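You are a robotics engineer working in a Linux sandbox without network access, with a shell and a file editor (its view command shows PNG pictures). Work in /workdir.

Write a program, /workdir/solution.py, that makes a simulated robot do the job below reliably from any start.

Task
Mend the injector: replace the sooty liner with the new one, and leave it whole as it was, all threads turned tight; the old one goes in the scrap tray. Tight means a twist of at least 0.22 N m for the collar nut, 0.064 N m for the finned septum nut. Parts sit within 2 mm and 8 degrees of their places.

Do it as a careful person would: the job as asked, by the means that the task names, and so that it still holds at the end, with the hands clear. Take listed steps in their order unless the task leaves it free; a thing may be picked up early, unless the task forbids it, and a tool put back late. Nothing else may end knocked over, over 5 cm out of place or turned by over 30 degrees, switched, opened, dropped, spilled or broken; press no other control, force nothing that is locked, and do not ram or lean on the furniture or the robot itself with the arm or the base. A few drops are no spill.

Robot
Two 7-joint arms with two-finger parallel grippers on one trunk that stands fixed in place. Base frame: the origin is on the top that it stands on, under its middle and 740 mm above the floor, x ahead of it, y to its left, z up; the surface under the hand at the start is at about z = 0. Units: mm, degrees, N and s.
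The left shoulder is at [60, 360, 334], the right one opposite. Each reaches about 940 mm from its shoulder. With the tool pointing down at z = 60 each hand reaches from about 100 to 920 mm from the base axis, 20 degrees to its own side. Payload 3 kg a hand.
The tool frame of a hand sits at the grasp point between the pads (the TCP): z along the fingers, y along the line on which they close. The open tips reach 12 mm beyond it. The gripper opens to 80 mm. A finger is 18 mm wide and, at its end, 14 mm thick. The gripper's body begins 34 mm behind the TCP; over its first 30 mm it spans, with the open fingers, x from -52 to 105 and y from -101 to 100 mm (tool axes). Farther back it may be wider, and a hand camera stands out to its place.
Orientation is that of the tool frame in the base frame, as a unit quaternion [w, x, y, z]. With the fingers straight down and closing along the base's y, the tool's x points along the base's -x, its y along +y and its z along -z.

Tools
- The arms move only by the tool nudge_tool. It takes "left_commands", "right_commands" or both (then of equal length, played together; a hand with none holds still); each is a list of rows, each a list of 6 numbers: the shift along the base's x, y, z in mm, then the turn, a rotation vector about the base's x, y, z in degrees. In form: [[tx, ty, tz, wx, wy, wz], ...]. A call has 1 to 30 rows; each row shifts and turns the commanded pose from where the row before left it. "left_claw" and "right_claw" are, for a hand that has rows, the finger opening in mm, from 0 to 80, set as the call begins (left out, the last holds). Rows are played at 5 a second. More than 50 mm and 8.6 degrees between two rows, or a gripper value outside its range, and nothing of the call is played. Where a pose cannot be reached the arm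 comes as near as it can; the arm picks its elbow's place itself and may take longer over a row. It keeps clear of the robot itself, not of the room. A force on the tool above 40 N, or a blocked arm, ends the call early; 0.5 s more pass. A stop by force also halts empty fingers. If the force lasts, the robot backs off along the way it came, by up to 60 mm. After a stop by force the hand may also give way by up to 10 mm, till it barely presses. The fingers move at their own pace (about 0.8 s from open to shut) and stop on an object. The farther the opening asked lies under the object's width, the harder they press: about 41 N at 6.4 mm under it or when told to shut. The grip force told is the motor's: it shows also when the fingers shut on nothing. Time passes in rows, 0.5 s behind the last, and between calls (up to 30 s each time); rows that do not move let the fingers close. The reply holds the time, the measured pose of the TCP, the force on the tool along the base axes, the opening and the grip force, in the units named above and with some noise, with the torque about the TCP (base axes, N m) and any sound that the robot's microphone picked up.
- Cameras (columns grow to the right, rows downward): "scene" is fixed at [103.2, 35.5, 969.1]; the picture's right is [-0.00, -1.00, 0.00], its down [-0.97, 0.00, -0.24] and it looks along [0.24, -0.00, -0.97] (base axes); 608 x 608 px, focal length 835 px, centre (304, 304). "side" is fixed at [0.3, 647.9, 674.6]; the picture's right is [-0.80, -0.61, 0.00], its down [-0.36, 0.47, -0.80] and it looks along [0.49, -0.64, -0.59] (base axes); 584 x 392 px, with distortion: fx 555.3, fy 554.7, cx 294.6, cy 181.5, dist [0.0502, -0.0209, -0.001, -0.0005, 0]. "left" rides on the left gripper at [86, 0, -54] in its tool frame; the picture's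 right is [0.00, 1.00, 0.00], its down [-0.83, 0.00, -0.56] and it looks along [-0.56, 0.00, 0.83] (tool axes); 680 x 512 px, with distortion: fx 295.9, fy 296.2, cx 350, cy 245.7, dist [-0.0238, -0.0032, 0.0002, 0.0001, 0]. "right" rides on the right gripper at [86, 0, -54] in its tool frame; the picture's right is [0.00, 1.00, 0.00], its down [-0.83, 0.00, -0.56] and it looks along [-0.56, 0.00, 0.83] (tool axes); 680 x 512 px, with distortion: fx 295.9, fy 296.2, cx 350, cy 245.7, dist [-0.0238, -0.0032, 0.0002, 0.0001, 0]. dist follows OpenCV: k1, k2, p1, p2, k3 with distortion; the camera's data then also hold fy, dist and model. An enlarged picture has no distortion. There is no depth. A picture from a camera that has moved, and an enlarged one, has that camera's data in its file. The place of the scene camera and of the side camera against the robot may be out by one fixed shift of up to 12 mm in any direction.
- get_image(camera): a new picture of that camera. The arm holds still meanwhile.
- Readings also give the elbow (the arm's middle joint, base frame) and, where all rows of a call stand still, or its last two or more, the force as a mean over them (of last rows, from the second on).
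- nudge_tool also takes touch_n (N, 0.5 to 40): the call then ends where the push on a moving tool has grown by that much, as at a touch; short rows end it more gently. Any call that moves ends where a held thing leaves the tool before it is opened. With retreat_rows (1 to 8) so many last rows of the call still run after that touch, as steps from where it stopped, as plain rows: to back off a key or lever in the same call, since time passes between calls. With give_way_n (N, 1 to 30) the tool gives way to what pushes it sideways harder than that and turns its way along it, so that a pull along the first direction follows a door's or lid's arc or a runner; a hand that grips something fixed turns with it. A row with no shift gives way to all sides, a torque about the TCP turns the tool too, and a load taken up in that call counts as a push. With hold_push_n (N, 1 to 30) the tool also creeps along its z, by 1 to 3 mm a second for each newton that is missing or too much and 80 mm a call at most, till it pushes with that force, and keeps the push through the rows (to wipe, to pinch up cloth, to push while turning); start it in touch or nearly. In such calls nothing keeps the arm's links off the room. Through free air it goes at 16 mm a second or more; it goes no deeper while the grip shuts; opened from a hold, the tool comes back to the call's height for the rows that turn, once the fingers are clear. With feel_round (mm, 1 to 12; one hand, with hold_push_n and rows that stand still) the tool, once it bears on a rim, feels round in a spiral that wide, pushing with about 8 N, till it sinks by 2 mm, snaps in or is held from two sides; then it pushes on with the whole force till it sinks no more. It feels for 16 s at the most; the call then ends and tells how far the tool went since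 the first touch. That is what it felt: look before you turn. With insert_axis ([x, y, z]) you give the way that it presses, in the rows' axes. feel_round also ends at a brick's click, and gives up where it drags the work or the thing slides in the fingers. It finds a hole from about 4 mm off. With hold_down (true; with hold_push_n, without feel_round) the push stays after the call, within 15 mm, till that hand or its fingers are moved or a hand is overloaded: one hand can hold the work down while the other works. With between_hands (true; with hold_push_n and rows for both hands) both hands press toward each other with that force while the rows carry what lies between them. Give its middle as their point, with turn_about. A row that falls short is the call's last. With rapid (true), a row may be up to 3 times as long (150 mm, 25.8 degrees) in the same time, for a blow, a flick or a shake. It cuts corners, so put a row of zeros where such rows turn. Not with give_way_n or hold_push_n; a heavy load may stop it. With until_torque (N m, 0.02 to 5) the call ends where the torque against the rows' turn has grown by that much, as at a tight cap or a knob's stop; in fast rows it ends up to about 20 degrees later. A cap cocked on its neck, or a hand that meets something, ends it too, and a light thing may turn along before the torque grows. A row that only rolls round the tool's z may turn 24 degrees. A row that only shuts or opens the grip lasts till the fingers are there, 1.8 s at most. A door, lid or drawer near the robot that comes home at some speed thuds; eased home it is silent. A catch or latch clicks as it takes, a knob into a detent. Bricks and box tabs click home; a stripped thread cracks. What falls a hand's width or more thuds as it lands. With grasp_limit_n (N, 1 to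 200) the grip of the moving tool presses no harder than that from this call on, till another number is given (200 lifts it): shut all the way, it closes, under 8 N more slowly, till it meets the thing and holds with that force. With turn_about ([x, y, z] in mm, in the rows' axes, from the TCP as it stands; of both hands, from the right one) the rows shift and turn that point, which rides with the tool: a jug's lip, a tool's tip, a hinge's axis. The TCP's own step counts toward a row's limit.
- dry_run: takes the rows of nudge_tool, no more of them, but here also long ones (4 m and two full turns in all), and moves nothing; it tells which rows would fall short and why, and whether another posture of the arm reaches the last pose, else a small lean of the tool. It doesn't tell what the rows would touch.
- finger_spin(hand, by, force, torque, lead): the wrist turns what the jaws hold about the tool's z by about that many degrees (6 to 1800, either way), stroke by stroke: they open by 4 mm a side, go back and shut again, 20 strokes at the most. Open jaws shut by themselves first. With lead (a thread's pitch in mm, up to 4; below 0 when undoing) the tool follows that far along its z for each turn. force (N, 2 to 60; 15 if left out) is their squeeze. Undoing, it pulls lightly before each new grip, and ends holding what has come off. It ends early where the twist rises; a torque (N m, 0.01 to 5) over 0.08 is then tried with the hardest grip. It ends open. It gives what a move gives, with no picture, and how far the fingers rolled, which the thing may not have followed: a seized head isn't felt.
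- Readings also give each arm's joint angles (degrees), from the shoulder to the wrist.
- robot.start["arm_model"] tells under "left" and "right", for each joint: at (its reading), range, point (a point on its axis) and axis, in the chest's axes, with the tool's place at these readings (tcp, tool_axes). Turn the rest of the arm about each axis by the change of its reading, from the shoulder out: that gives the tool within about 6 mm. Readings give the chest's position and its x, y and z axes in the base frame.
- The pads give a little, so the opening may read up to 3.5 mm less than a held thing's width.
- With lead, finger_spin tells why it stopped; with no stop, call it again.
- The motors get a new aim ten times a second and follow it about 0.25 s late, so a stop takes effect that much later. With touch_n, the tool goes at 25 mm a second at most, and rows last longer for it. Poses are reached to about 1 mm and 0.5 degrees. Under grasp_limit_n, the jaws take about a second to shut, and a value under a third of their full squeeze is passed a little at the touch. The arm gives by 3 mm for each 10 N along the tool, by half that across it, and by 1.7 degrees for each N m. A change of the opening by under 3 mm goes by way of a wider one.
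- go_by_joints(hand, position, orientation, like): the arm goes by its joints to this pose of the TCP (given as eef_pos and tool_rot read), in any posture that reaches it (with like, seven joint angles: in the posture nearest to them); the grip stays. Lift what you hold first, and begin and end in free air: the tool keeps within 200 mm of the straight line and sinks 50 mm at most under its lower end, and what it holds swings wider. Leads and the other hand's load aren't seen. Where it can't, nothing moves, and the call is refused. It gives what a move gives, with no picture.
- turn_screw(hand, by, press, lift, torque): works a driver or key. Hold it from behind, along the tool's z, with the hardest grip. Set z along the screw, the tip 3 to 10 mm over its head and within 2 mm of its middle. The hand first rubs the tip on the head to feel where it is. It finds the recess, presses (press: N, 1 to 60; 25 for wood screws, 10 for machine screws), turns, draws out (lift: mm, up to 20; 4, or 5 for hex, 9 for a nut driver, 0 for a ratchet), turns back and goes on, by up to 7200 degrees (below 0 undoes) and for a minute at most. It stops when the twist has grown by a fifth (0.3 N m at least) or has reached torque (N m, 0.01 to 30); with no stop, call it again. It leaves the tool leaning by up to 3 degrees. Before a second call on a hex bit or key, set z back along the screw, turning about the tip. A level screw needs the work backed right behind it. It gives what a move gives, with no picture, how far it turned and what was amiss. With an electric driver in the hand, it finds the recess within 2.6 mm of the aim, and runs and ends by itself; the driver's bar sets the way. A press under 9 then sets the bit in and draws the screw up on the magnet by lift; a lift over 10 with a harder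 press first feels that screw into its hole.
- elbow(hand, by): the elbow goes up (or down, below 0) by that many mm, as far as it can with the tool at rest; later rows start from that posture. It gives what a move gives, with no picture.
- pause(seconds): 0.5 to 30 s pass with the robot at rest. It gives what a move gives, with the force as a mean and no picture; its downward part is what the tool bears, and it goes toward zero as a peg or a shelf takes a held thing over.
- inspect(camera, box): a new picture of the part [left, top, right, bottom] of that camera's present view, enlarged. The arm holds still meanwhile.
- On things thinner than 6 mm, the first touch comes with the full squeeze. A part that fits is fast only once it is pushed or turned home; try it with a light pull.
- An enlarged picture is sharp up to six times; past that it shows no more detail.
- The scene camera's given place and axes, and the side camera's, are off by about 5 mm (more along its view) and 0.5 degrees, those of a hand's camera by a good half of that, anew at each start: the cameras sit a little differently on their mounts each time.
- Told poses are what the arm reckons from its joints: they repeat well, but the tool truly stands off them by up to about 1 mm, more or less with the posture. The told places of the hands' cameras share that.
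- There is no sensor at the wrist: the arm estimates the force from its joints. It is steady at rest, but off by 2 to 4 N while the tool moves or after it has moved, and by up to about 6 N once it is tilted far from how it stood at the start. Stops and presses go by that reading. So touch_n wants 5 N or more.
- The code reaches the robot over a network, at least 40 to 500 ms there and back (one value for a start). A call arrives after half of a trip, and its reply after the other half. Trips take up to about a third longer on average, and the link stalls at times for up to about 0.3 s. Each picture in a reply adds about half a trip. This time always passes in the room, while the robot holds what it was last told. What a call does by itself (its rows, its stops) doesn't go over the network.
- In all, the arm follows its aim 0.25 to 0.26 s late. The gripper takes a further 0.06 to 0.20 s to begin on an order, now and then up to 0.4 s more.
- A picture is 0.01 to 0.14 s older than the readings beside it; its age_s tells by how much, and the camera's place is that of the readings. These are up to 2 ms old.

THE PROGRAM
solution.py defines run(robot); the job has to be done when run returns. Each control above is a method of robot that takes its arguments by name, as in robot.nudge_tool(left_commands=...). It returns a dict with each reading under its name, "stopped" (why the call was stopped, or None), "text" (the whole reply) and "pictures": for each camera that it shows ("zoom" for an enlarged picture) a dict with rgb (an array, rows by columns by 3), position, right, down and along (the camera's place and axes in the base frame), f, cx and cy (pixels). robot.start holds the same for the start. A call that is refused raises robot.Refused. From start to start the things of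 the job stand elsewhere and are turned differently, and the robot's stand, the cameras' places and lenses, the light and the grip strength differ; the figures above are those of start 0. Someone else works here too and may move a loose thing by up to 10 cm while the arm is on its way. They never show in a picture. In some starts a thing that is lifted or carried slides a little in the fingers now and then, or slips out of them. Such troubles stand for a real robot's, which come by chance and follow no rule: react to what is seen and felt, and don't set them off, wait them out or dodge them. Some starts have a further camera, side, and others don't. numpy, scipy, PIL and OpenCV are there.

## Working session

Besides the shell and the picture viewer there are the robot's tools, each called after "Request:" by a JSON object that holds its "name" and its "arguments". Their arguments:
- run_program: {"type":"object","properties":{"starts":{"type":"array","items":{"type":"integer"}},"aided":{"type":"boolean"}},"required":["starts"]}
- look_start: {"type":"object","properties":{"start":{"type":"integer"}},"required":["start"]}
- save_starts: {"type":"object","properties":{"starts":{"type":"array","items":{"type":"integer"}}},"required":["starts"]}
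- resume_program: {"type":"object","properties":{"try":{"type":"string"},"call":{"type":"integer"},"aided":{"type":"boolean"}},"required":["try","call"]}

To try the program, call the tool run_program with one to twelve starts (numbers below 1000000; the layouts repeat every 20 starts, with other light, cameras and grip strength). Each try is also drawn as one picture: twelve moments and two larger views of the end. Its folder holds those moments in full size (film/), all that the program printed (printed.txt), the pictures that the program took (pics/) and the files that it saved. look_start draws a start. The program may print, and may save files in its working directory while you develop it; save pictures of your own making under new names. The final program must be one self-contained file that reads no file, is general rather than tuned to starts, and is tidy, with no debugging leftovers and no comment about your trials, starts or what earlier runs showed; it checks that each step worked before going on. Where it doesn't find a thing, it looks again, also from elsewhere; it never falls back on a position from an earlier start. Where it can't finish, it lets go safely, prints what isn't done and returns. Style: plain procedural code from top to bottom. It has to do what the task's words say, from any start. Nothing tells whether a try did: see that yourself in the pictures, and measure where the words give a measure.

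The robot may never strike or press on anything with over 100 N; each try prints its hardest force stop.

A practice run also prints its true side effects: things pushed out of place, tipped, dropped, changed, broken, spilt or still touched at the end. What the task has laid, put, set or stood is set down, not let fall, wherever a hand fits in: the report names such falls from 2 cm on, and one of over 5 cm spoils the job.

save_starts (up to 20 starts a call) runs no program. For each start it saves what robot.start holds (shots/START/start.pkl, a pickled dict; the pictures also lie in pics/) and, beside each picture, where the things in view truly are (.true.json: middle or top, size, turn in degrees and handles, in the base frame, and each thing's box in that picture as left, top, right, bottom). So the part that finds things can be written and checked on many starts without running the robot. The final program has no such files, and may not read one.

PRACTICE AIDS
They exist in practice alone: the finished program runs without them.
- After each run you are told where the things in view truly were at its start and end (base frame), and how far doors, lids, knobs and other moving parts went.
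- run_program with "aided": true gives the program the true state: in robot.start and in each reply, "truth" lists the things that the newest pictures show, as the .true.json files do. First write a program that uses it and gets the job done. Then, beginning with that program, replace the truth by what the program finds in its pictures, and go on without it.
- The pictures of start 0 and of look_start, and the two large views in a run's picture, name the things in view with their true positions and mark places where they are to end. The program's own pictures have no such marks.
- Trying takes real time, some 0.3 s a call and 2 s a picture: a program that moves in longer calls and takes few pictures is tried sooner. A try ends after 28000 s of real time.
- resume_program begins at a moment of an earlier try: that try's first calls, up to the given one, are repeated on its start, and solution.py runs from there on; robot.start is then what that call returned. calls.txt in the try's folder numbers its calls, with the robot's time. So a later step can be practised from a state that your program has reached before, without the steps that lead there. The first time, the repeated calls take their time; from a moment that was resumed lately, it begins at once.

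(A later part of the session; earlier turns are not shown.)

```bash
cd /workdir && sed -e 's/STOP:row \([0-9]*\) (right hand): the force on the tool changed.*/TOUCH row \1/' runs/026_start403/log.txt | cut -c1-210
```

```text
#220 t=406.4 r [0.0, 0.0, 0.0, 0.0]{'claw': 80} -> p=[221.2, 68.7, 185.7] y=19.6 j=[38, -2, 31, 145, 2, 37, 48] F=[-1.6, -2.2, 0.1] Tz=-0.17 o=79.9 g=0.1  
> fit_guard
 > fetch guard 216
  > find_parked guard
   #221 t=407.5 r [18.8, 7.6, -20.7, 0.0]{'claw': 80} -> p=[239.6, 76.8, 165.0] y=19.7 j=[37, 4, 30, 143, -3, 34, 50] F=[-0.6, -2.0, 1.0] Tz=-0.06 o=79.9 g=0.0  
   #222 pic0 right [0, 0, 680, 512]
   < find_opening view guard [221.2, 69.61] 74 130 = None
   #223 t=410.4 r [0.0, 0.0, 0.0, 159.7] -> p=[239.5, 76.2, 164.4] y=179.9 j=[28, 4, 39, 143, -5, 34, -109] F=[0.8, -2.4, 1.2] Tz=-0.26 o=79.9 g=0.0  
   #224 pic1 right [0, 0, 680, 512]
   < find_opening view guard [221.2, 69.61] 74 130 = None
   #225 t=413.6 r [0.0, 0.0, 0.0, -180.5] -> p=[240.0, 76.0, 165.5] y=-1.5 j=[38, 4, 29, 143, -4, 34, 72] F=[0.4, -1.2, 0.9] Tz=0.06 o=79.9 g=0.0  
   #226 pic2 right [0, 0, 680, 512]
   < find_opening view guard [221.2, 69.61] 74 130 = None
  > recover_guard
   #227 t=415.6 r [0.0, 0.0, 49.5, 0.0] -> p=[239.8, 76.3, 214.0] y=-1.0 j=[38, -3, 30, 141, 2, 41, 67] F=[-0.6, -1.5, -0.2] Tz=0.04 o=79.9 g=0.1  
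   #228 pic3 scene [0, 0, 608, 608]
   < find_plate view guard [300.0, 0.0] 600 = None
   #229 t=417.7 l [0.0, 0.0, 0.3, 0.0] -> p=[400.4, 489.5, 419.7] y=20.7 j=[-8, -36, -10, 139, -6, 76, 6] F=[0.6, -1.1, 0.4] Tz=-0.05 o=79.9 g=0.0  
   #230 t=418.8 l [-0.4, 0.5, 0.3, 0.2] -> p=[400.4, 489.5, 419.7] y=20.7 j=[-8, -36, -10, 139, -6, 76, 6] F=[0.8, -0.9, 0.3] Tz=-0.07 o=79.9 g=0.0  
   #231 t=419.9 r [0.0, 0.0, 35.7, 0.0] -> p=[239.9, 76.3, 250.9] y=-1.0 j=[38, -8, 29, 139, 5, 47, 65] F=[0.6, -1.8, -0.8] Tz=0.25 o=79.9 g=0.1  
   #232 t=423.4 r [190.1, -506.3, 169.1, -9.7] -> p=[429.6, -430.1, 419.4] y=-10.4 j=[14, -35, -20, 137, -11, 77, 10] F=[0.4, -1.4, 0.2] Tz=0.02 o=79.9 g=0.0  
   #233 pic4 scene [0, 0, 608, 608]
   < find_plate view guard [300.0, 0.0] 600 = ([218.0, -3.0],78.00)
   > stand_guard_up [218.0, -3.0]
    #234 dry every row is in reach
    #235 t=428.8 r [-211.6, 427.1, 0.0, 76.6]{'claw': 80} -> p=[218.0, -2.0, 419.2] y=66.0 j=[52, -31, 12, 136, 6, 75, -6] F=[0.5, -2.0, 0.9] Tz=-0.11 o=79.9 g=0.1  
    #236 t=430.9 r [0.0, -1.0, -204.2, 0.1]{'claw': 80} -> p=[218.2, -3.4, 215.4] y=65.9 j=[51, -17, 16, 156, 7, 41, -5] F=[1.4, -2.3, 1.9] Tz=0.03 o=79.9 g=0.1  
    #237 pic5 right [0, 0, 680, 512]
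    < find_opening view guard [218.0, -3.0] 74 70 = None
    < find_plate view guard [218.0, -3.0] 100 = ([216.0, 18.0],79.00)
    > examine_guard [216.0, 18.0]
     #238 t=433.6 r [0.0, 0.0, 0.0, 111.7] -> p=[218.2, -3.8, 215.2] y=178.3 j=[66, -16, 0, 156, 0, 40, -112] F=[0.1, -1.9, 1.4] Tz=0.09 o=79.9 g=0.1  
     #239 pic6 right [208, 82, 442, 258]
     < find_plate view guard [216.0, 18.0] 30 = ([212.0, 13.0],77.00)
     < fit_lying_guard view [212.0, 13.0, 25.0, 77.0] (4,1.50,0.50) = (0.84,[213.61, 12.13, 25.93, 78.54])
     < fit_lying_guard view [213.61, 12.13, 25.93, 78.54] (1,0.30) = (0.71,[213.7, 12.03, 26.08, 78.51])
     < fit_lying_guard view [213.61, 12.13, 25.93, 258.54] (1,0.30) = (0.76,[213.68, 11.61, 26.25, 258.53])
     #240 t=436.7 r [0.0, 0.0, 0.0, -110.7] -> p=[218.4, -3.9, 215.1] y=66.5 j=[52, -17, 15, 156, 7, 40, -6] F=[-0.3, -1.7, 0.3] Tz=0.07 o=79.9 g=0.0  
     #241 pic7 right [249, 102, 476, 272]
     < find_plate view guard [216.0, 18.0] 30 = ([216.0, 18.0],79.00)
     < fit_lying_guard view [216.0, 18.0, 25.0, 79.0] (4,1.50,0.50) = (0.78,[214.37, 13.51, 25.08, 78.44])
     < fit_lying_guard view [214.37, 13.51, 25.08, 78.44] (1,0.30) = (0.62,[214.32, 13.32, 25.45, 78.42])
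     < fit_lying_guard view [214.37, 13.51, 25.08, 258.44] (1,0.30) = (0.68,[213.82, 11.0, 26.53, 258.46])
     #242 t=439.4 r [0.0, 0.0, 0.0, -68.9] -> p=[218.4, -3.8, 215.3] y=-2.3 j=[41, -18, 27, 156, 12, 41, 60] F=[-0.4, -1.5, 1.2] Tz=-0.1 o=79.9 g=0.1  
     #243 pic8 right [257, 72, 495, 251]
     < find_plate view guard [216.0, 18.0] 30 = ([217.0, 14.0],78.00)
     < fit_lying_guard view [217.0, 14.0, 25.0, 78.0] (4,1.50,0.50) = (0.76,[213.32, 11.39, 27.44, 78.53])
     < fit_lying_guard view [213.32, 11.39, 27.44, 78.53] (1,0.30) = (0.62,[213.22, 11.34, 27.66, 78.53])
     < fit_lying_guard view [213.32, 11.39, 27.44, 258.53] (1,0.30) = (0.66,[213.6, 11.03, 26.36, 258.48])
     #244 t=442.3 r [0.0, 0.0, 0.0, 69.9] -> p=[218.3, -3.8, 215.3] y=68.2 j=[51, -17, 16, 156, 7, 41, -8] F=[1.0, -1.6, -0.3] Tz=0.0 o=79.9 g=0.1  
    < examine_guard = [213.61, 12.13, 25.93, 258.53]
    > right_guard [213.61, 12.13, 25.93, 258.53]
     #245 dry every row is in reach
     < best_path ((([209.04, -10.41, 215.0],R),([209.04, -10.41, 215.0],R),([209.04, -10.41, 29.93],R)),(([213.61, 12.13, 215.0],R),([213.61, 12.13, 215.0],R),([213.61, 12.13, 29.93],R)),(([208.64, -12.37, 215.
     #246 dry right hand would fall short: row 2, 3 (row 2: the arm would meet the other arm; short by 0.0 mm and 21.0 degrees; no clear posture reaches the last po
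     #247 dry every row is in reach
     < best_path ((([214.77, 55.94, 215.0],R),([214.77, 55.94, 215.0],R),([214.77, 55.94, 65.0],R)),(([222.5, 55.21, 215.0],R),([222.5, 55.21, 215.0],R),([222.5, 55.21, 65.0],R)),(([208.44, 60.44, 215.0],R),([2
     #248 t=445.1 r [-9.3, -6.6, -0.3, 10.3] -> p=[209.1, -10.3, 215.0] y=78.3 j=[53, -19, 15, 158, 7, 40, -17] F=[1.0, -1.4, 0.4] Tz=-0.04 o=79.9 g=0.1  
     > take [209.04, -10.41] 29.93 438.53 50 25
      #249 t=446.4 r [-0.1, -0.1, 0.0, 0.2]{'claw': 70} -> p=[208.8, -10.6, 214.9] y=78.2 j=[56, -22, 12, 164, 14, 29, -22] F=[-1.7, -0.4, -0.2] Tz=-0.02 o=70.0 g=0.0  
      #250 t=453.3 r [0.2, 0.2, -149.1, 0.3]{'touch_n': 6} -> p=[209.4, -10.1, 64.5] y=78.8 j=[56, 11, 13, 163, 15, -4, -25] F=[-0.7, -0.7, -0.2] Tz=-0.01 o=70.0 g=0.0  
      #251 t=455.4 r [0.0, 0.0, -29.8, 0.1]{'touch_n': 6} -> p=[209.5, -10.0, 34.7] y=78.8 j=[56, 19, 13, 162, 15, -10, -25] F=[-0.3, -1.6, 0.4] Tz=0.1 o=70.0 g=0.1  
      #252 t=456.6 r [-0.5, -0.4, -2.8, -0.2]{'touch_n': 6} -> p=[208.4, -10.4, 31.9] y=78.7 j=[54, 20, 14, 162, 14, -11, -25] F=[0.2, 0.2, -1.5] Tz=0.09 o=70.0 g=0.1  
      #253 t=457.6 r [0.6, -0.0, -2.0, -0.1]{'touch_n': 6} -> p=[209.7, -10.9, 29.8] y=78.7 j=[54, 20, 14, 161, 14, -11, -25] F=[-0.4, -1.9, -0.8] Tz=0.06 o=70.0 g=0.1  
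      #254 t=459.4 r [0.0, 0.0, 0.0, 0.0]{'grasp_limit_n': 25, 'claw': 0} -> p=[209.0, -10.8, 29.6] y=78.6 j=[54, 20, 14, 161, 14, -11, -25] F=[-1.2, -2.6, 1.7] Tz=0.0 o=50.2 g=24.1  
     < take = True
     #255 t=462.9 r [0.0, 0.0, 185.4, 0.0] -> p=[208.9, -10.2, 215.9] y=78.6 j=[57, -22, 11, 164, 12, 29, -21] F=[-1.4, -0.7, -0.3] Tz=-0.11 o=50.2 g=24.4  
     #256 t=466.0 r [25.2, 75.0, -0.9, 80.8] -> p=[234.2, 63.7, 214.2] y=159.3 j=[65, -5, 3, 144, 0, 41, -92] F=[0.9, -2.3, 0.5] Tz=0.01 o=50.2 g=24.7  
     > set_down [234.06, 64.77] 65 159.59 50 74
      #257 t=468.7 r [-0.1, 1.1, 0.0, 0.2] -> p=[234.6, 65.2, 214.8] y=159.8 j=[72, 12, 17, 132, -62, 83, -33] F=[-1.4, -2.7, -0.1] Tz=0.39 o=50.2 g=24.5  
      #258 t=470.8 r [-0.5, -0.4, -114.8, 0.2] -> p=[233.5, 65.0, 100.1] y=160.2 j=[76, 27, 12, 129, -67, 78, -22] F=[-2.0, -3.1, 0.4] Tz=0.54 o=50.2 g=24.7  
      #259 t=473.6 r [0.6, -0.2, -41.1, -0.2]{'touch_n': 6} -> p=[234.7, 64.3, 65.2] y=159.3 j=[76, 33, 12, 127, -69, 77, -18] F=[-1.8, -2.0, 1.3] Tz=0.59 o=50.2 g=24.7 TOUCH row 9
      #260 t=475.1 r [0.0, 0.0, 0.0, 0.0]{'claw': 75} -> p=[234.8, 64.2, 65.1] y=159.3 j=[76, 33, 12, 127, -69, 77, -18] F=[-1.4, -2.0, -0.3] Tz=0.57 o=75.2 g=0.0  
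      #261 t=476.4 r [0.0, 0.0, 27.9, 0.0] -> p=[234.6, 64.0, 93.4] y=159.3 j=[75, 28, 13, 129, -68, 78, -21] F=[-1.9, -1.5, -0.5] Tz=0.27 o=75.2 g=0.1  
      #262 t=480.3 r [0.0, 0.0, 0.0, 0.0]{'grasp_limit_n': 10, 'claw': 40} -> p=[234.7, 64.1, 92.8] y=159.1 j=[75, 28, 13, 129, -68, 78, -21] F=[-2.0, -1.8, -0.8] Tz=0.34 o=39.9 g=0.1  
     < set_down = True
     #263 t=482.2 r [0.0, 0.0, 122.2, 0.0] -> p=[234.6, 63.9, 214.9] y=159.4 j=[73, 11, 16, 133, -62, 82, -33] F=[-0.6, -2.8, -2.1] Tz=0.33 o=39.9 g=0.1  
     #264 t=484.9 r [0.0, 0.0, 0.1, -0.3]{'claw': 80} -> p=[234.9, 64.4, 215.6] y=159.5 j=[63, -5, 5, 144, 0, 41, -92] F=[1.8, -2.2, 0.4] Tz=0.16 o=79.9 g=0.1  
    < right_guard = [220.0, 70.0]
    #265 dry every row is in reach
    #266 t=488.6 r [-14.9, 5.6, -0.6, -89.9]{'claw': 80} -> p=[220.7, 70.2, 214.8] y=69.2 j=[58, -5, 12, 144, 2, 41, -1] F=[1.3, -2.1, 0.4] Tz=-0.09 o=79.9 g=0.0  
    #267 pic9 right [0, 0, 680, 512]
    < find_opening view guard [220.0, 70.0] 74 70 = [226.88, 66.79]
   < stand_guard_up = True
  < recover_guard = True
  > find_parked guard
   #268 t=490.6 r [13.5, 15.2, -49.8, -0.6]{'claw': 80} -> p=[234.2, 85.4, 165.2] y=68.9 j=[57, 4, 12, 141, -1, 35, 0] F=[1.5, -1.1, -0.7] Tz=0.07 o=79.9 g=0.0  
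   #269 pic10 right [0, 0, 680, 512]
   < find_opening view guard [226.88, 66.79] 74 130 = [226.51, 66.95]
   #270 t=492.6 r [-0.4, 0.2, -26.2, -0.3] -> p=[233.4, 86.1, 139.0] y=68.5 j=[57, 8, 11, 142, -4, 31, 3] F=[-0.5, -1.7, 0.8] Tz=-0.08 o=79.9 g=0.0  
   #271 pic11 right [206, 108, 496, 327]
   < find_opening view guard [226.51, 66.95] 74 15 = [226.39, 66.69]
  < find_parked = [226.39, 66.69]
  > choose_approach [226.39, 66.69] 64 139.00 68.64 arr
   #272 dry every row is in reach
  < choose_approach = (18.64,0)
  > take [226.39, 66.69] 64 18.64 50 25
   #273 t=496.4 r [-7.0, -19.4, 0.0, -49.8]{'claw': 70} -> p=[226.0, 66.2, 139.0] y=18.6 j=[60, 5, 8, 146, -2, 29, 52] F=[1.0, -1.1, 1.3] Tz=0.12 o=73.9 g=0.4  
   #274 t=500.2 r [0.4, 0.5, -69.0, 0.0]{'touch_n': 6} -> p=[226.3, 66.0, 70.5] y=18.6 j=[65, 16, 3, 145, -3, 19, 52] F=[1.5, -3.3, 1.2] Tz=0.02 o=70.0 g=0.0  
   #275 t=501.3 r [0.1, 0.7, -4.5, 0.0]{'touch_n': 6} -> p=[225.8, 67.1, 66.6] y=18.6 j=[65, 17, 3, 145, -2, 18, 52] F=[0.7, -2.0, 1.8] Tz=0.06 o=70.0 g=0.1  
   #276 t=502.4 r [0.6, -0.4, -2.6, 0.0]{'touch_n': 6} -> p=[227.1, 66.6, 63.4] y=18.6 j=[65, 18, 3, 145, -2, 18, 52] F=[1.0, -2.6, -0.6] Tz=0.07 o=70.0 g=0.0  
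   #277 t=504.3 r [0.0, 0.0, 0.0, 0.0]{'grasp_limit_n': 25, 'claw': 0} -> p=[226.8, 66.7, 63.4] y=18.8 j=[65, 18, 3, 144, -3, 18, 52] F=[1.8, -1.9, -0.9] Tz=0.12 o=49.5 g=25.6  
  < take = True
  #278 t=507.4 r [0.0, 0.0, 152.6, 0.0] -> p=[226.4, 66.0, 216.1] y=18.8 j=[63, -5, 6, 144, 1, 42, 49] F=[0.1, -2.2, -0.6] Tz=-0.1 o=49.5 g=24.8  
 < fetch = True
 > put_guard_on
  #279 t=509.3 r [132.1, 32.7, -0.1, 38.2] -> p=[359.5, 99.6, 216.3] y=56.7 j=[56, 8, 1, 126, 0, 45, 1] F=[-2.5, -4.1, -1.8] Tz=0.12 o=49.5 g=25.1  
  #280 pic12 right [0, 0, 680, 512]
  < find_plate view injector [334.0, 61.0] 150 = ([335.0, 62.0],86.00)
  #281 pic13 right [266, 84, 437, 213]
  < find_opening view nut [335.0, 62.0] 131 15 = [333.53, 59.12]
  #282 t=513.1 r [-26.0, -40.5, 0.0, -49.8] -> p=[332.9, 57.7, 216.8] y=7.2 j=[57, 1, 0, 136, 0, 43, 49] F=[1.4, -0.9, 1.3] Tz=-0.03 o=49.5 g=24.8  
  > enter [333.53, 59.12] 6.90 195 10
   #283 t=514.8 r [0.6, 1.4, -14.8, -0.3]{'touch_n': 6} -> p=[333.9, 59.7, 201.2] y=6.8 j=[57, 3, 0, 136, 0, 41, 50] F=[0.7, -2.1, 0.2] Tz=-0.1 o=49.5 g=25.3  
   #284 t=515.9 r [-0.4, -0.6, -3.2, 0.1]{'touch_n': 6} -> p=[333.4, 59.1, 198.9] y=6.8 j=[57, 3, 0, 136, 0, 40, 50] F=[0.1, -1.8, -1.4] Tz=-0.1 o=49.5 g=25.2  
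   #285 t=517.6 r [0.1, 0.0, -13.9, 0.1]{'touch_n': 6} -> p=[333.8, 59.3, 184.7] y=6.9 j=[57, 5, 0, 137, 0, 38, 50] F=[1.9, -0.5, 1.9] Tz=0.1 o=49.5 g=25.2  
  < enter = True
  #286 t=523.1 r [0.0, 0.0, -86.7, 0.0]{'touch_n': 14} -> p=[333.6, 60.4, 103.5] y=6.8 j=[60, 16, -3, 137, 2, 27, 49] F=[0.8, 2.6, 1.2] Tz=-0.11 o=49.5 g=25.4 TOUCH row 22
 #287 t=524.8 r [0.0, 0.0, 0.0, 0.0]{'claw': 80} -> p=[333.4, 59.4, 103.3] y=6.8 j=[60, 16, -3, 137, 2, 27, 49] F=[0.4, 0.0, 1.4] Tz=-0.08 o=79.5 g=0.0  
 #288 t=526.3 r [0.0, 0.0, 87.7, 0.0] -> p=[332.6, 59.0, 191.7] y=6.8 j=[60, 4, -3, 137, 0, 39, 50] F=[1.2, -2.2, 0.9] Tz=0.17 o=79.5 g=0.0  
 #289 t=528.6 r [18.8, 28.1, -0.7, 50.1] -> p=[352.6, 87.4, 190.3] y=57.2 j=[56, 9, 1, 129, 0, 42, 0] F=[1.2, -0.9, -0.1] Tz=-0.06 o=79.5 g=0.0  
 #290 pic14 right [0, 0, 680, 512]
 < find_plate view injector [335.0, 62.0] 150 = ([333.0, 60.0],86.00)
 #291 pic15 right [260, 124, 451, 268]
 < find_opening view nut [333.0, 60.0] 131 15 = [333.61, 59.04]
 #292 pic16 right [0, 0, 680, 512]
 < guard_shows view [333.61, 59.04] = True
 #293 t=532.1 r [-19.0, -28.4, -37.3, -0.4]{'claw': 38} -> p=[333.6, 59.1, 153.1] y=57.0 j=[56, 9, 1, 137, 0, 34, 0] F=[1.7, 0.1, 2.1] Tz=0.06 o=47.9 g=0.1  
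 #294 t=534.0 r [0.0, -0.1, -24.1, -0.1]{'touch_n': 6} -> p=[333.1, 59.2, 128.7] y=56.5 j=[56, 12, 1, 138, 0, 30, 1] F=[0.9, -1.4, 2.2] Tz=0.02 o=38.3 g=0.1  
 #295 t=536.6 r [0.0, 0.0, -10.7, 0.0]{'touch_n': 16} -> p=[333.4, 59.3, 126.5] y=56.5 j=[55, 12, 1, 138, 0, 30, 1] F=[-0.3, 0.6, 1.4] Tz=0.06 o=38.3 g=0.1 TOUCH row 8
#296 t=538.8 r [0.0, 0.0, 133.5, 0.0] -> p=[332.8, 58.9, 259.8] y=56.5 j=[54, -3, 3, 134, 0, 49, 0] F=[2.2, -1.6, 0.0] Tz=-0.03 o=38.3 g=0.1  
```

View /workdir/runs/026_start403/film.png

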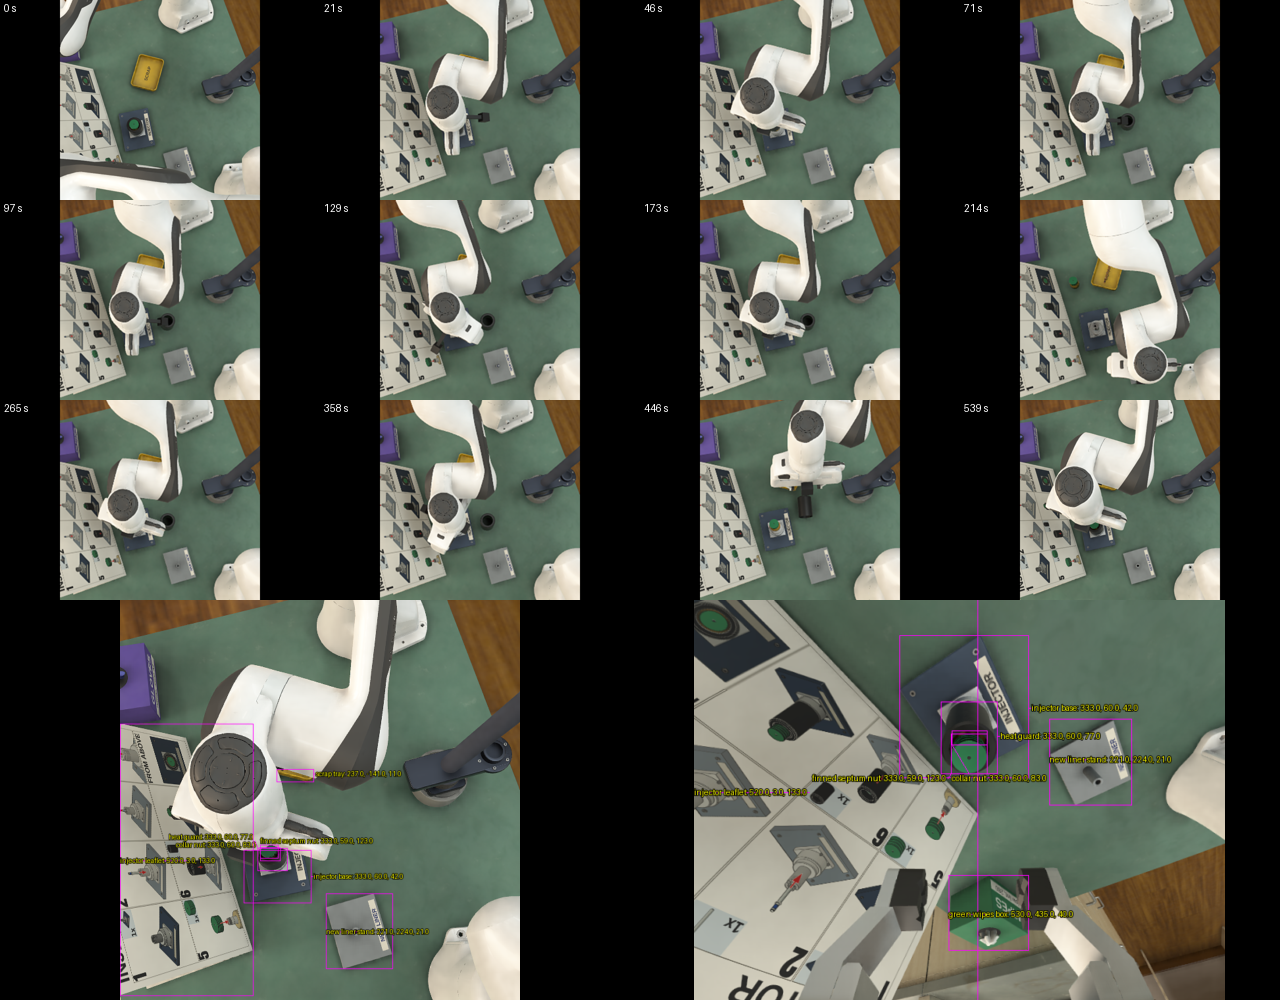

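```bash
cd /workdir; cat src/0_head.py src/1_motion.py
```

```text
"""Replace the sooty liner of an injector with the new one and put the injector together again.

Lengths are in mm, angles in degrees, forces in N. A place is x, y in the base frame.
The guard comes off, the collar nut is undone, and the head is lifted off with both nuts on it.
Guard and head wait on the bench while the liners are changed.
"""
import cv2
import numpy as np
from scipy import ndimage
from scipy.optimize import least_squares, minimize
from scipy.spatial.transform import Rotation

# The robot.
SHOULDERS = {"left": np.array([60.0, 360.0]), "right": np.array([60.0, -360.0])}
FEET = [SHOULDERS["left"], SHOULDERS["right"], np.zeros(2)]
RESTS = {"left": np.array([400.0, 490.0]), "right": np.array([430.0, -430.0])}
REST_HEIGHT = 420
STRAIGHT_DOWN = Rotation.from_matrix(np.diag([-1.0, 1.0, -1.0]))
FINGERTIP = 12
SHOULDER_HEIGHT = 334
WRIST = 210
HAND_BODY = np.array([(x, y, z) for x in np.linspace(-52, 105, 9) for y in np.linspace(-101, 101, 11) for z in (-34, -90)]
                     + [(x, y, z) for x in (-55, 0, 55) for y in (-55, 0, 55) for z in range(-130, -281, -30)])
CARRY_HEIGHT = 215
STILL = [0.0] * 6
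TRIES = 4

# Heights on the whole injector.
NUT_TOP = 131
GUARD_TOP = 114
GUARD_FOOT = 40
HEAD_FOOT = 80
NECK_TOP = 84
LINER_TOP = 100
# The nuts: the twists (N m) at which they are tight, the collar's width, and the keys' play to either side.
COLLAR_TWIST = 0.22
SEPTUM_TWIST = 0.064
COLLAR_WIDTH = 33
KEY_PLAY = 8.5
# The liner: its size, the middle of its band below its top, and its top while in the stand.
LINER_LENGTH = 78
LINER_WIDTH = 6.3
BAND_DEPTH = 7
STAND_LINER_TOP = 86.5
STAND_TOP = 42
TRAY_FLOOR = 4
# Parts that wait on the bench: width, height of the top there, grip below the top, grip force.
PARTS = {"guard": (50, GUARD_TOP - GUARD_FOOT, 10, 25), "head": (30, NUT_TOP - HEAD_FOOT, 5, 20)}
# The guard's outline, from its foot to its chamfered top: way along the axis from the middle, radius.
GUARD_PROFILE = [(-37, 25), (35, 25), (37, 23)]

# Tints relative to the mat's: red, blue, tolerance, and for some the greatest lightness.
COLOURS = {"mat": (0.0, -0.02, 0.14), "grey": (0.19, 0.14, 0.11), "black": (0.21, 0.14, 0.12, -0.3),
           "navy": (0.08, 0.31, 0.12), "yellow": (0.42, -0.85, 0.3), "green": (-0.8, -0.3, 0.68),
           "orange": (0.55, -0.5, 0.19)}
# What shows as a rectangle from above: length, width, height, colour, least score.
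PLATES = {"injector": (140, 110, 6, "navy", 0.42), "stand": (110, 90, 6, "grey", 0.62),
          "tray": (130, 100, 18, "yellow", 0.5), "guard": (74, 50, 25, "black", 0.58)}
# Dark openings: radius, rings (inner radius, outer radius, weight), least score.
OPENINGS = {"nut": (1.5, [(0, 1.1, -1), (2.5, 13, 1), (17, 21, -0.3)], 0.45),
            "bore": (3.5, [(0, 3, -1), (4.3, 6, 0.6), (8, 11, 0.4)], 0.7),
            "guard": (17.5, [(0, 15, -1), (19, 23, 0.5), (28, 34, 0.5)], 0.7)}
# The map of the bench.
MAP_MIDDLE = np.array([300.0, 0.0])
MAP_STEP = 5
MAP_PLACES = MAP_MIDDLE + MAP_STEP * np.dstack(np.meshgrid(np.arange(-90, 91), np.arange(-90, 91)))

state = {}


# ---------------------------------------------------------------- moving

def call(control, **arguments):
    reply = getattr(state["robot"], control)(**arguments)
    if "right_eef_pos" in reply:
        state["reading"] = reply
    return reply


def reading(name):
    return state["reading"][state["hand"] + "_" + name]


def position():
    return np.array(reading("eef_pos"), float)


def attitude():
    return Rotation.from_quat(np.roll(reading("tool_rot"), -1))


def direction(angle):
    return np.array([np.cos(np.radians(angle)), np.sin(np.radians(angle))])


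def angle_of(vector):
    return np.degrees(np.arctan2(vector[1], vector[0]))


def wrap(angle, period=360):
    return (angle + period / 2) % period - period / 2


def heading():
    """The way that the hand's camera faces."""
    return angle_of(attitude().apply([-1, 0, 0]))


def bearing(place):
    """The easiest heading at a place: away from the shoulder."""
    return angle_of(place - SHOULDERS[state["hand"]])


def pointing(yaw, tilt=None):
    """Fingers down at a heading. A tilt lifts the camera's side; if none is named, that of the work in hand holds."""
    return Rotation.from_euler("ZY", [yaw, state["tilt"] if tilt is None else tilt], degrees=True) * STRAIGHT_DOWN


def winding(point, rotation):
    """The heading of a pose, counted on from the bearing there by the way that the wrist can turn."""
    middling = bearing(point[:2]) + 45
    return middling + wrap(angle_of(rotation.apply([-1, 0, 0])) - middling)


def steps_through(poses):
    """The shifts and turns that lead from the present pose through others, each a position and a rotation."""
    steps, point, rotation = [], position(), attitude()
    for next_point, next_rotation in poses:
        turn = winding(next_point, next_rotation) - winding(point, rotation)
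        if abs(turn) > 150:
            steps.append(np.array([0, 0, 0, 0, 0, turn - 100 * np.sign(turn)]))
            rotation = Rotation.from_rotvec(steps[-1][3:], degrees=True) * rotation
        steps.append(np.append(next_point - point, (next_rotation * rotation.inv()).as_rotvec(degrees=True)))
        point, rotation = next_point, next_rotation
    return steps


def split(step, pace):
    count = int(max(1, np.ceil(np.linalg.norm(step[:3]) / pace), np.ceil(np.linalg.norm(step[3:]) / 8)))
    return [step / count] * count


def in_reach(poses):
    rows = [step.tolist() for step in steps_through(poses)]
    return "fall short" not in call("dry_run", **{state["hand"] + "_commands": rows})["text"]


def play(rows, claw=None, may_jam=False, **options):
    """Play rows; returns None, or what ended them: "touch", "slip" or "reach". Raises at an unforeseen overload."""
    hand = state["hand"]
    if claw is not None:
        options[hand + "_claw"] = claw
    for first in range(0, len(rows), 30):
        options[hand + "_commands"] = [[float(value) for value in row] for row in rows[first:first + 30]]
        reply = call("nudge_tool", **options)
        stopped = reply["stopped"] or ""
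        if "left the tool" in stopped:
            return "slip"
        if stopped and (may_jam or "touch_n" in options):
            return "touch"
        if stopped:
            raise RuntimeError("the arm was stopped: " + stopped)
        if "out of reach" in reply["text"]:
            return "reach"
    return None


def move(place, height, rotation=None, pace=35, **options):
    target = (np.append(place, height), attitude() if rotation is None else rotation)
    return play([row for step in steps_through([target]) for row in split(step, pace)], **options)


def rise(height, pace=25):
    return play(split(np.array([0, 0, height - position()[2], 0, 0, 0]), pace))


def travel(place, height, yaw, claw=None):
    """Go through free air: up first, down last. False if the held thing slipped out on the way."""
    legs = [(place, height)]
    if position()[2] < height - 10:
        legs.insert(0, (position()[:2], height))
    elif position()[2] > height + 10 and np.linalg.norm(position()[:2] - place) > 40:
        legs.insert(0, (place, position()[2]))
    for index, (leg_place, leg_height) in enumerate(legs):
        rising = index == 0 and leg_height > position()[2] + 10
        if move(leg_place, leg_height, None if rising and len(legs) > 1 else pointing(yaw), claw=claw) == "slip":
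            return False
    if np.linalg.norm(position() - np.append(place, height)) > 12:
        raise RuntimeError("the hand can't reach the place it needs")
    return True


def lower(place, heights, yaw, touch=6):
    """Feel down through the heights, steering back onto the place each time; returns what ended it early."""
    for height in heights:
        outcome = move(place, height, pointing(yaw), pace=5, touch_n=touch)
        if outcome:
            return outcome
    return None


def roll(angle, first_rows=(), **options):
    """Turn the hand about the upright, anticlockwise from above."""
    count = int(np.ceil(abs(angle) / 23)) or 1
    return play(list(first_rows) + [[0, 0, 0, 0, 0, angle / count]] * count, **options)


def grip(force):
    play([STILL], claw=0, grasp_limit_n=force)


def release(opening):
    play([STILL], claw=opening)


def holding(width):
    return width - 3.5 < reading("opening") < width + 2 and reading("gripper_force") > 1.5


def rest(hand):
    """Send a hand up and out of the way."""
    worker, state["hand"] = state["hand"], hand
    rise(REST_HEIGHT if position()[2] > 250 else 250, 45)
    move(RESTS[hand], REST_HEIGHT, pointing(bearing(RESTS[hand]), 0), pace=45)
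    state["hand"] = worker
```

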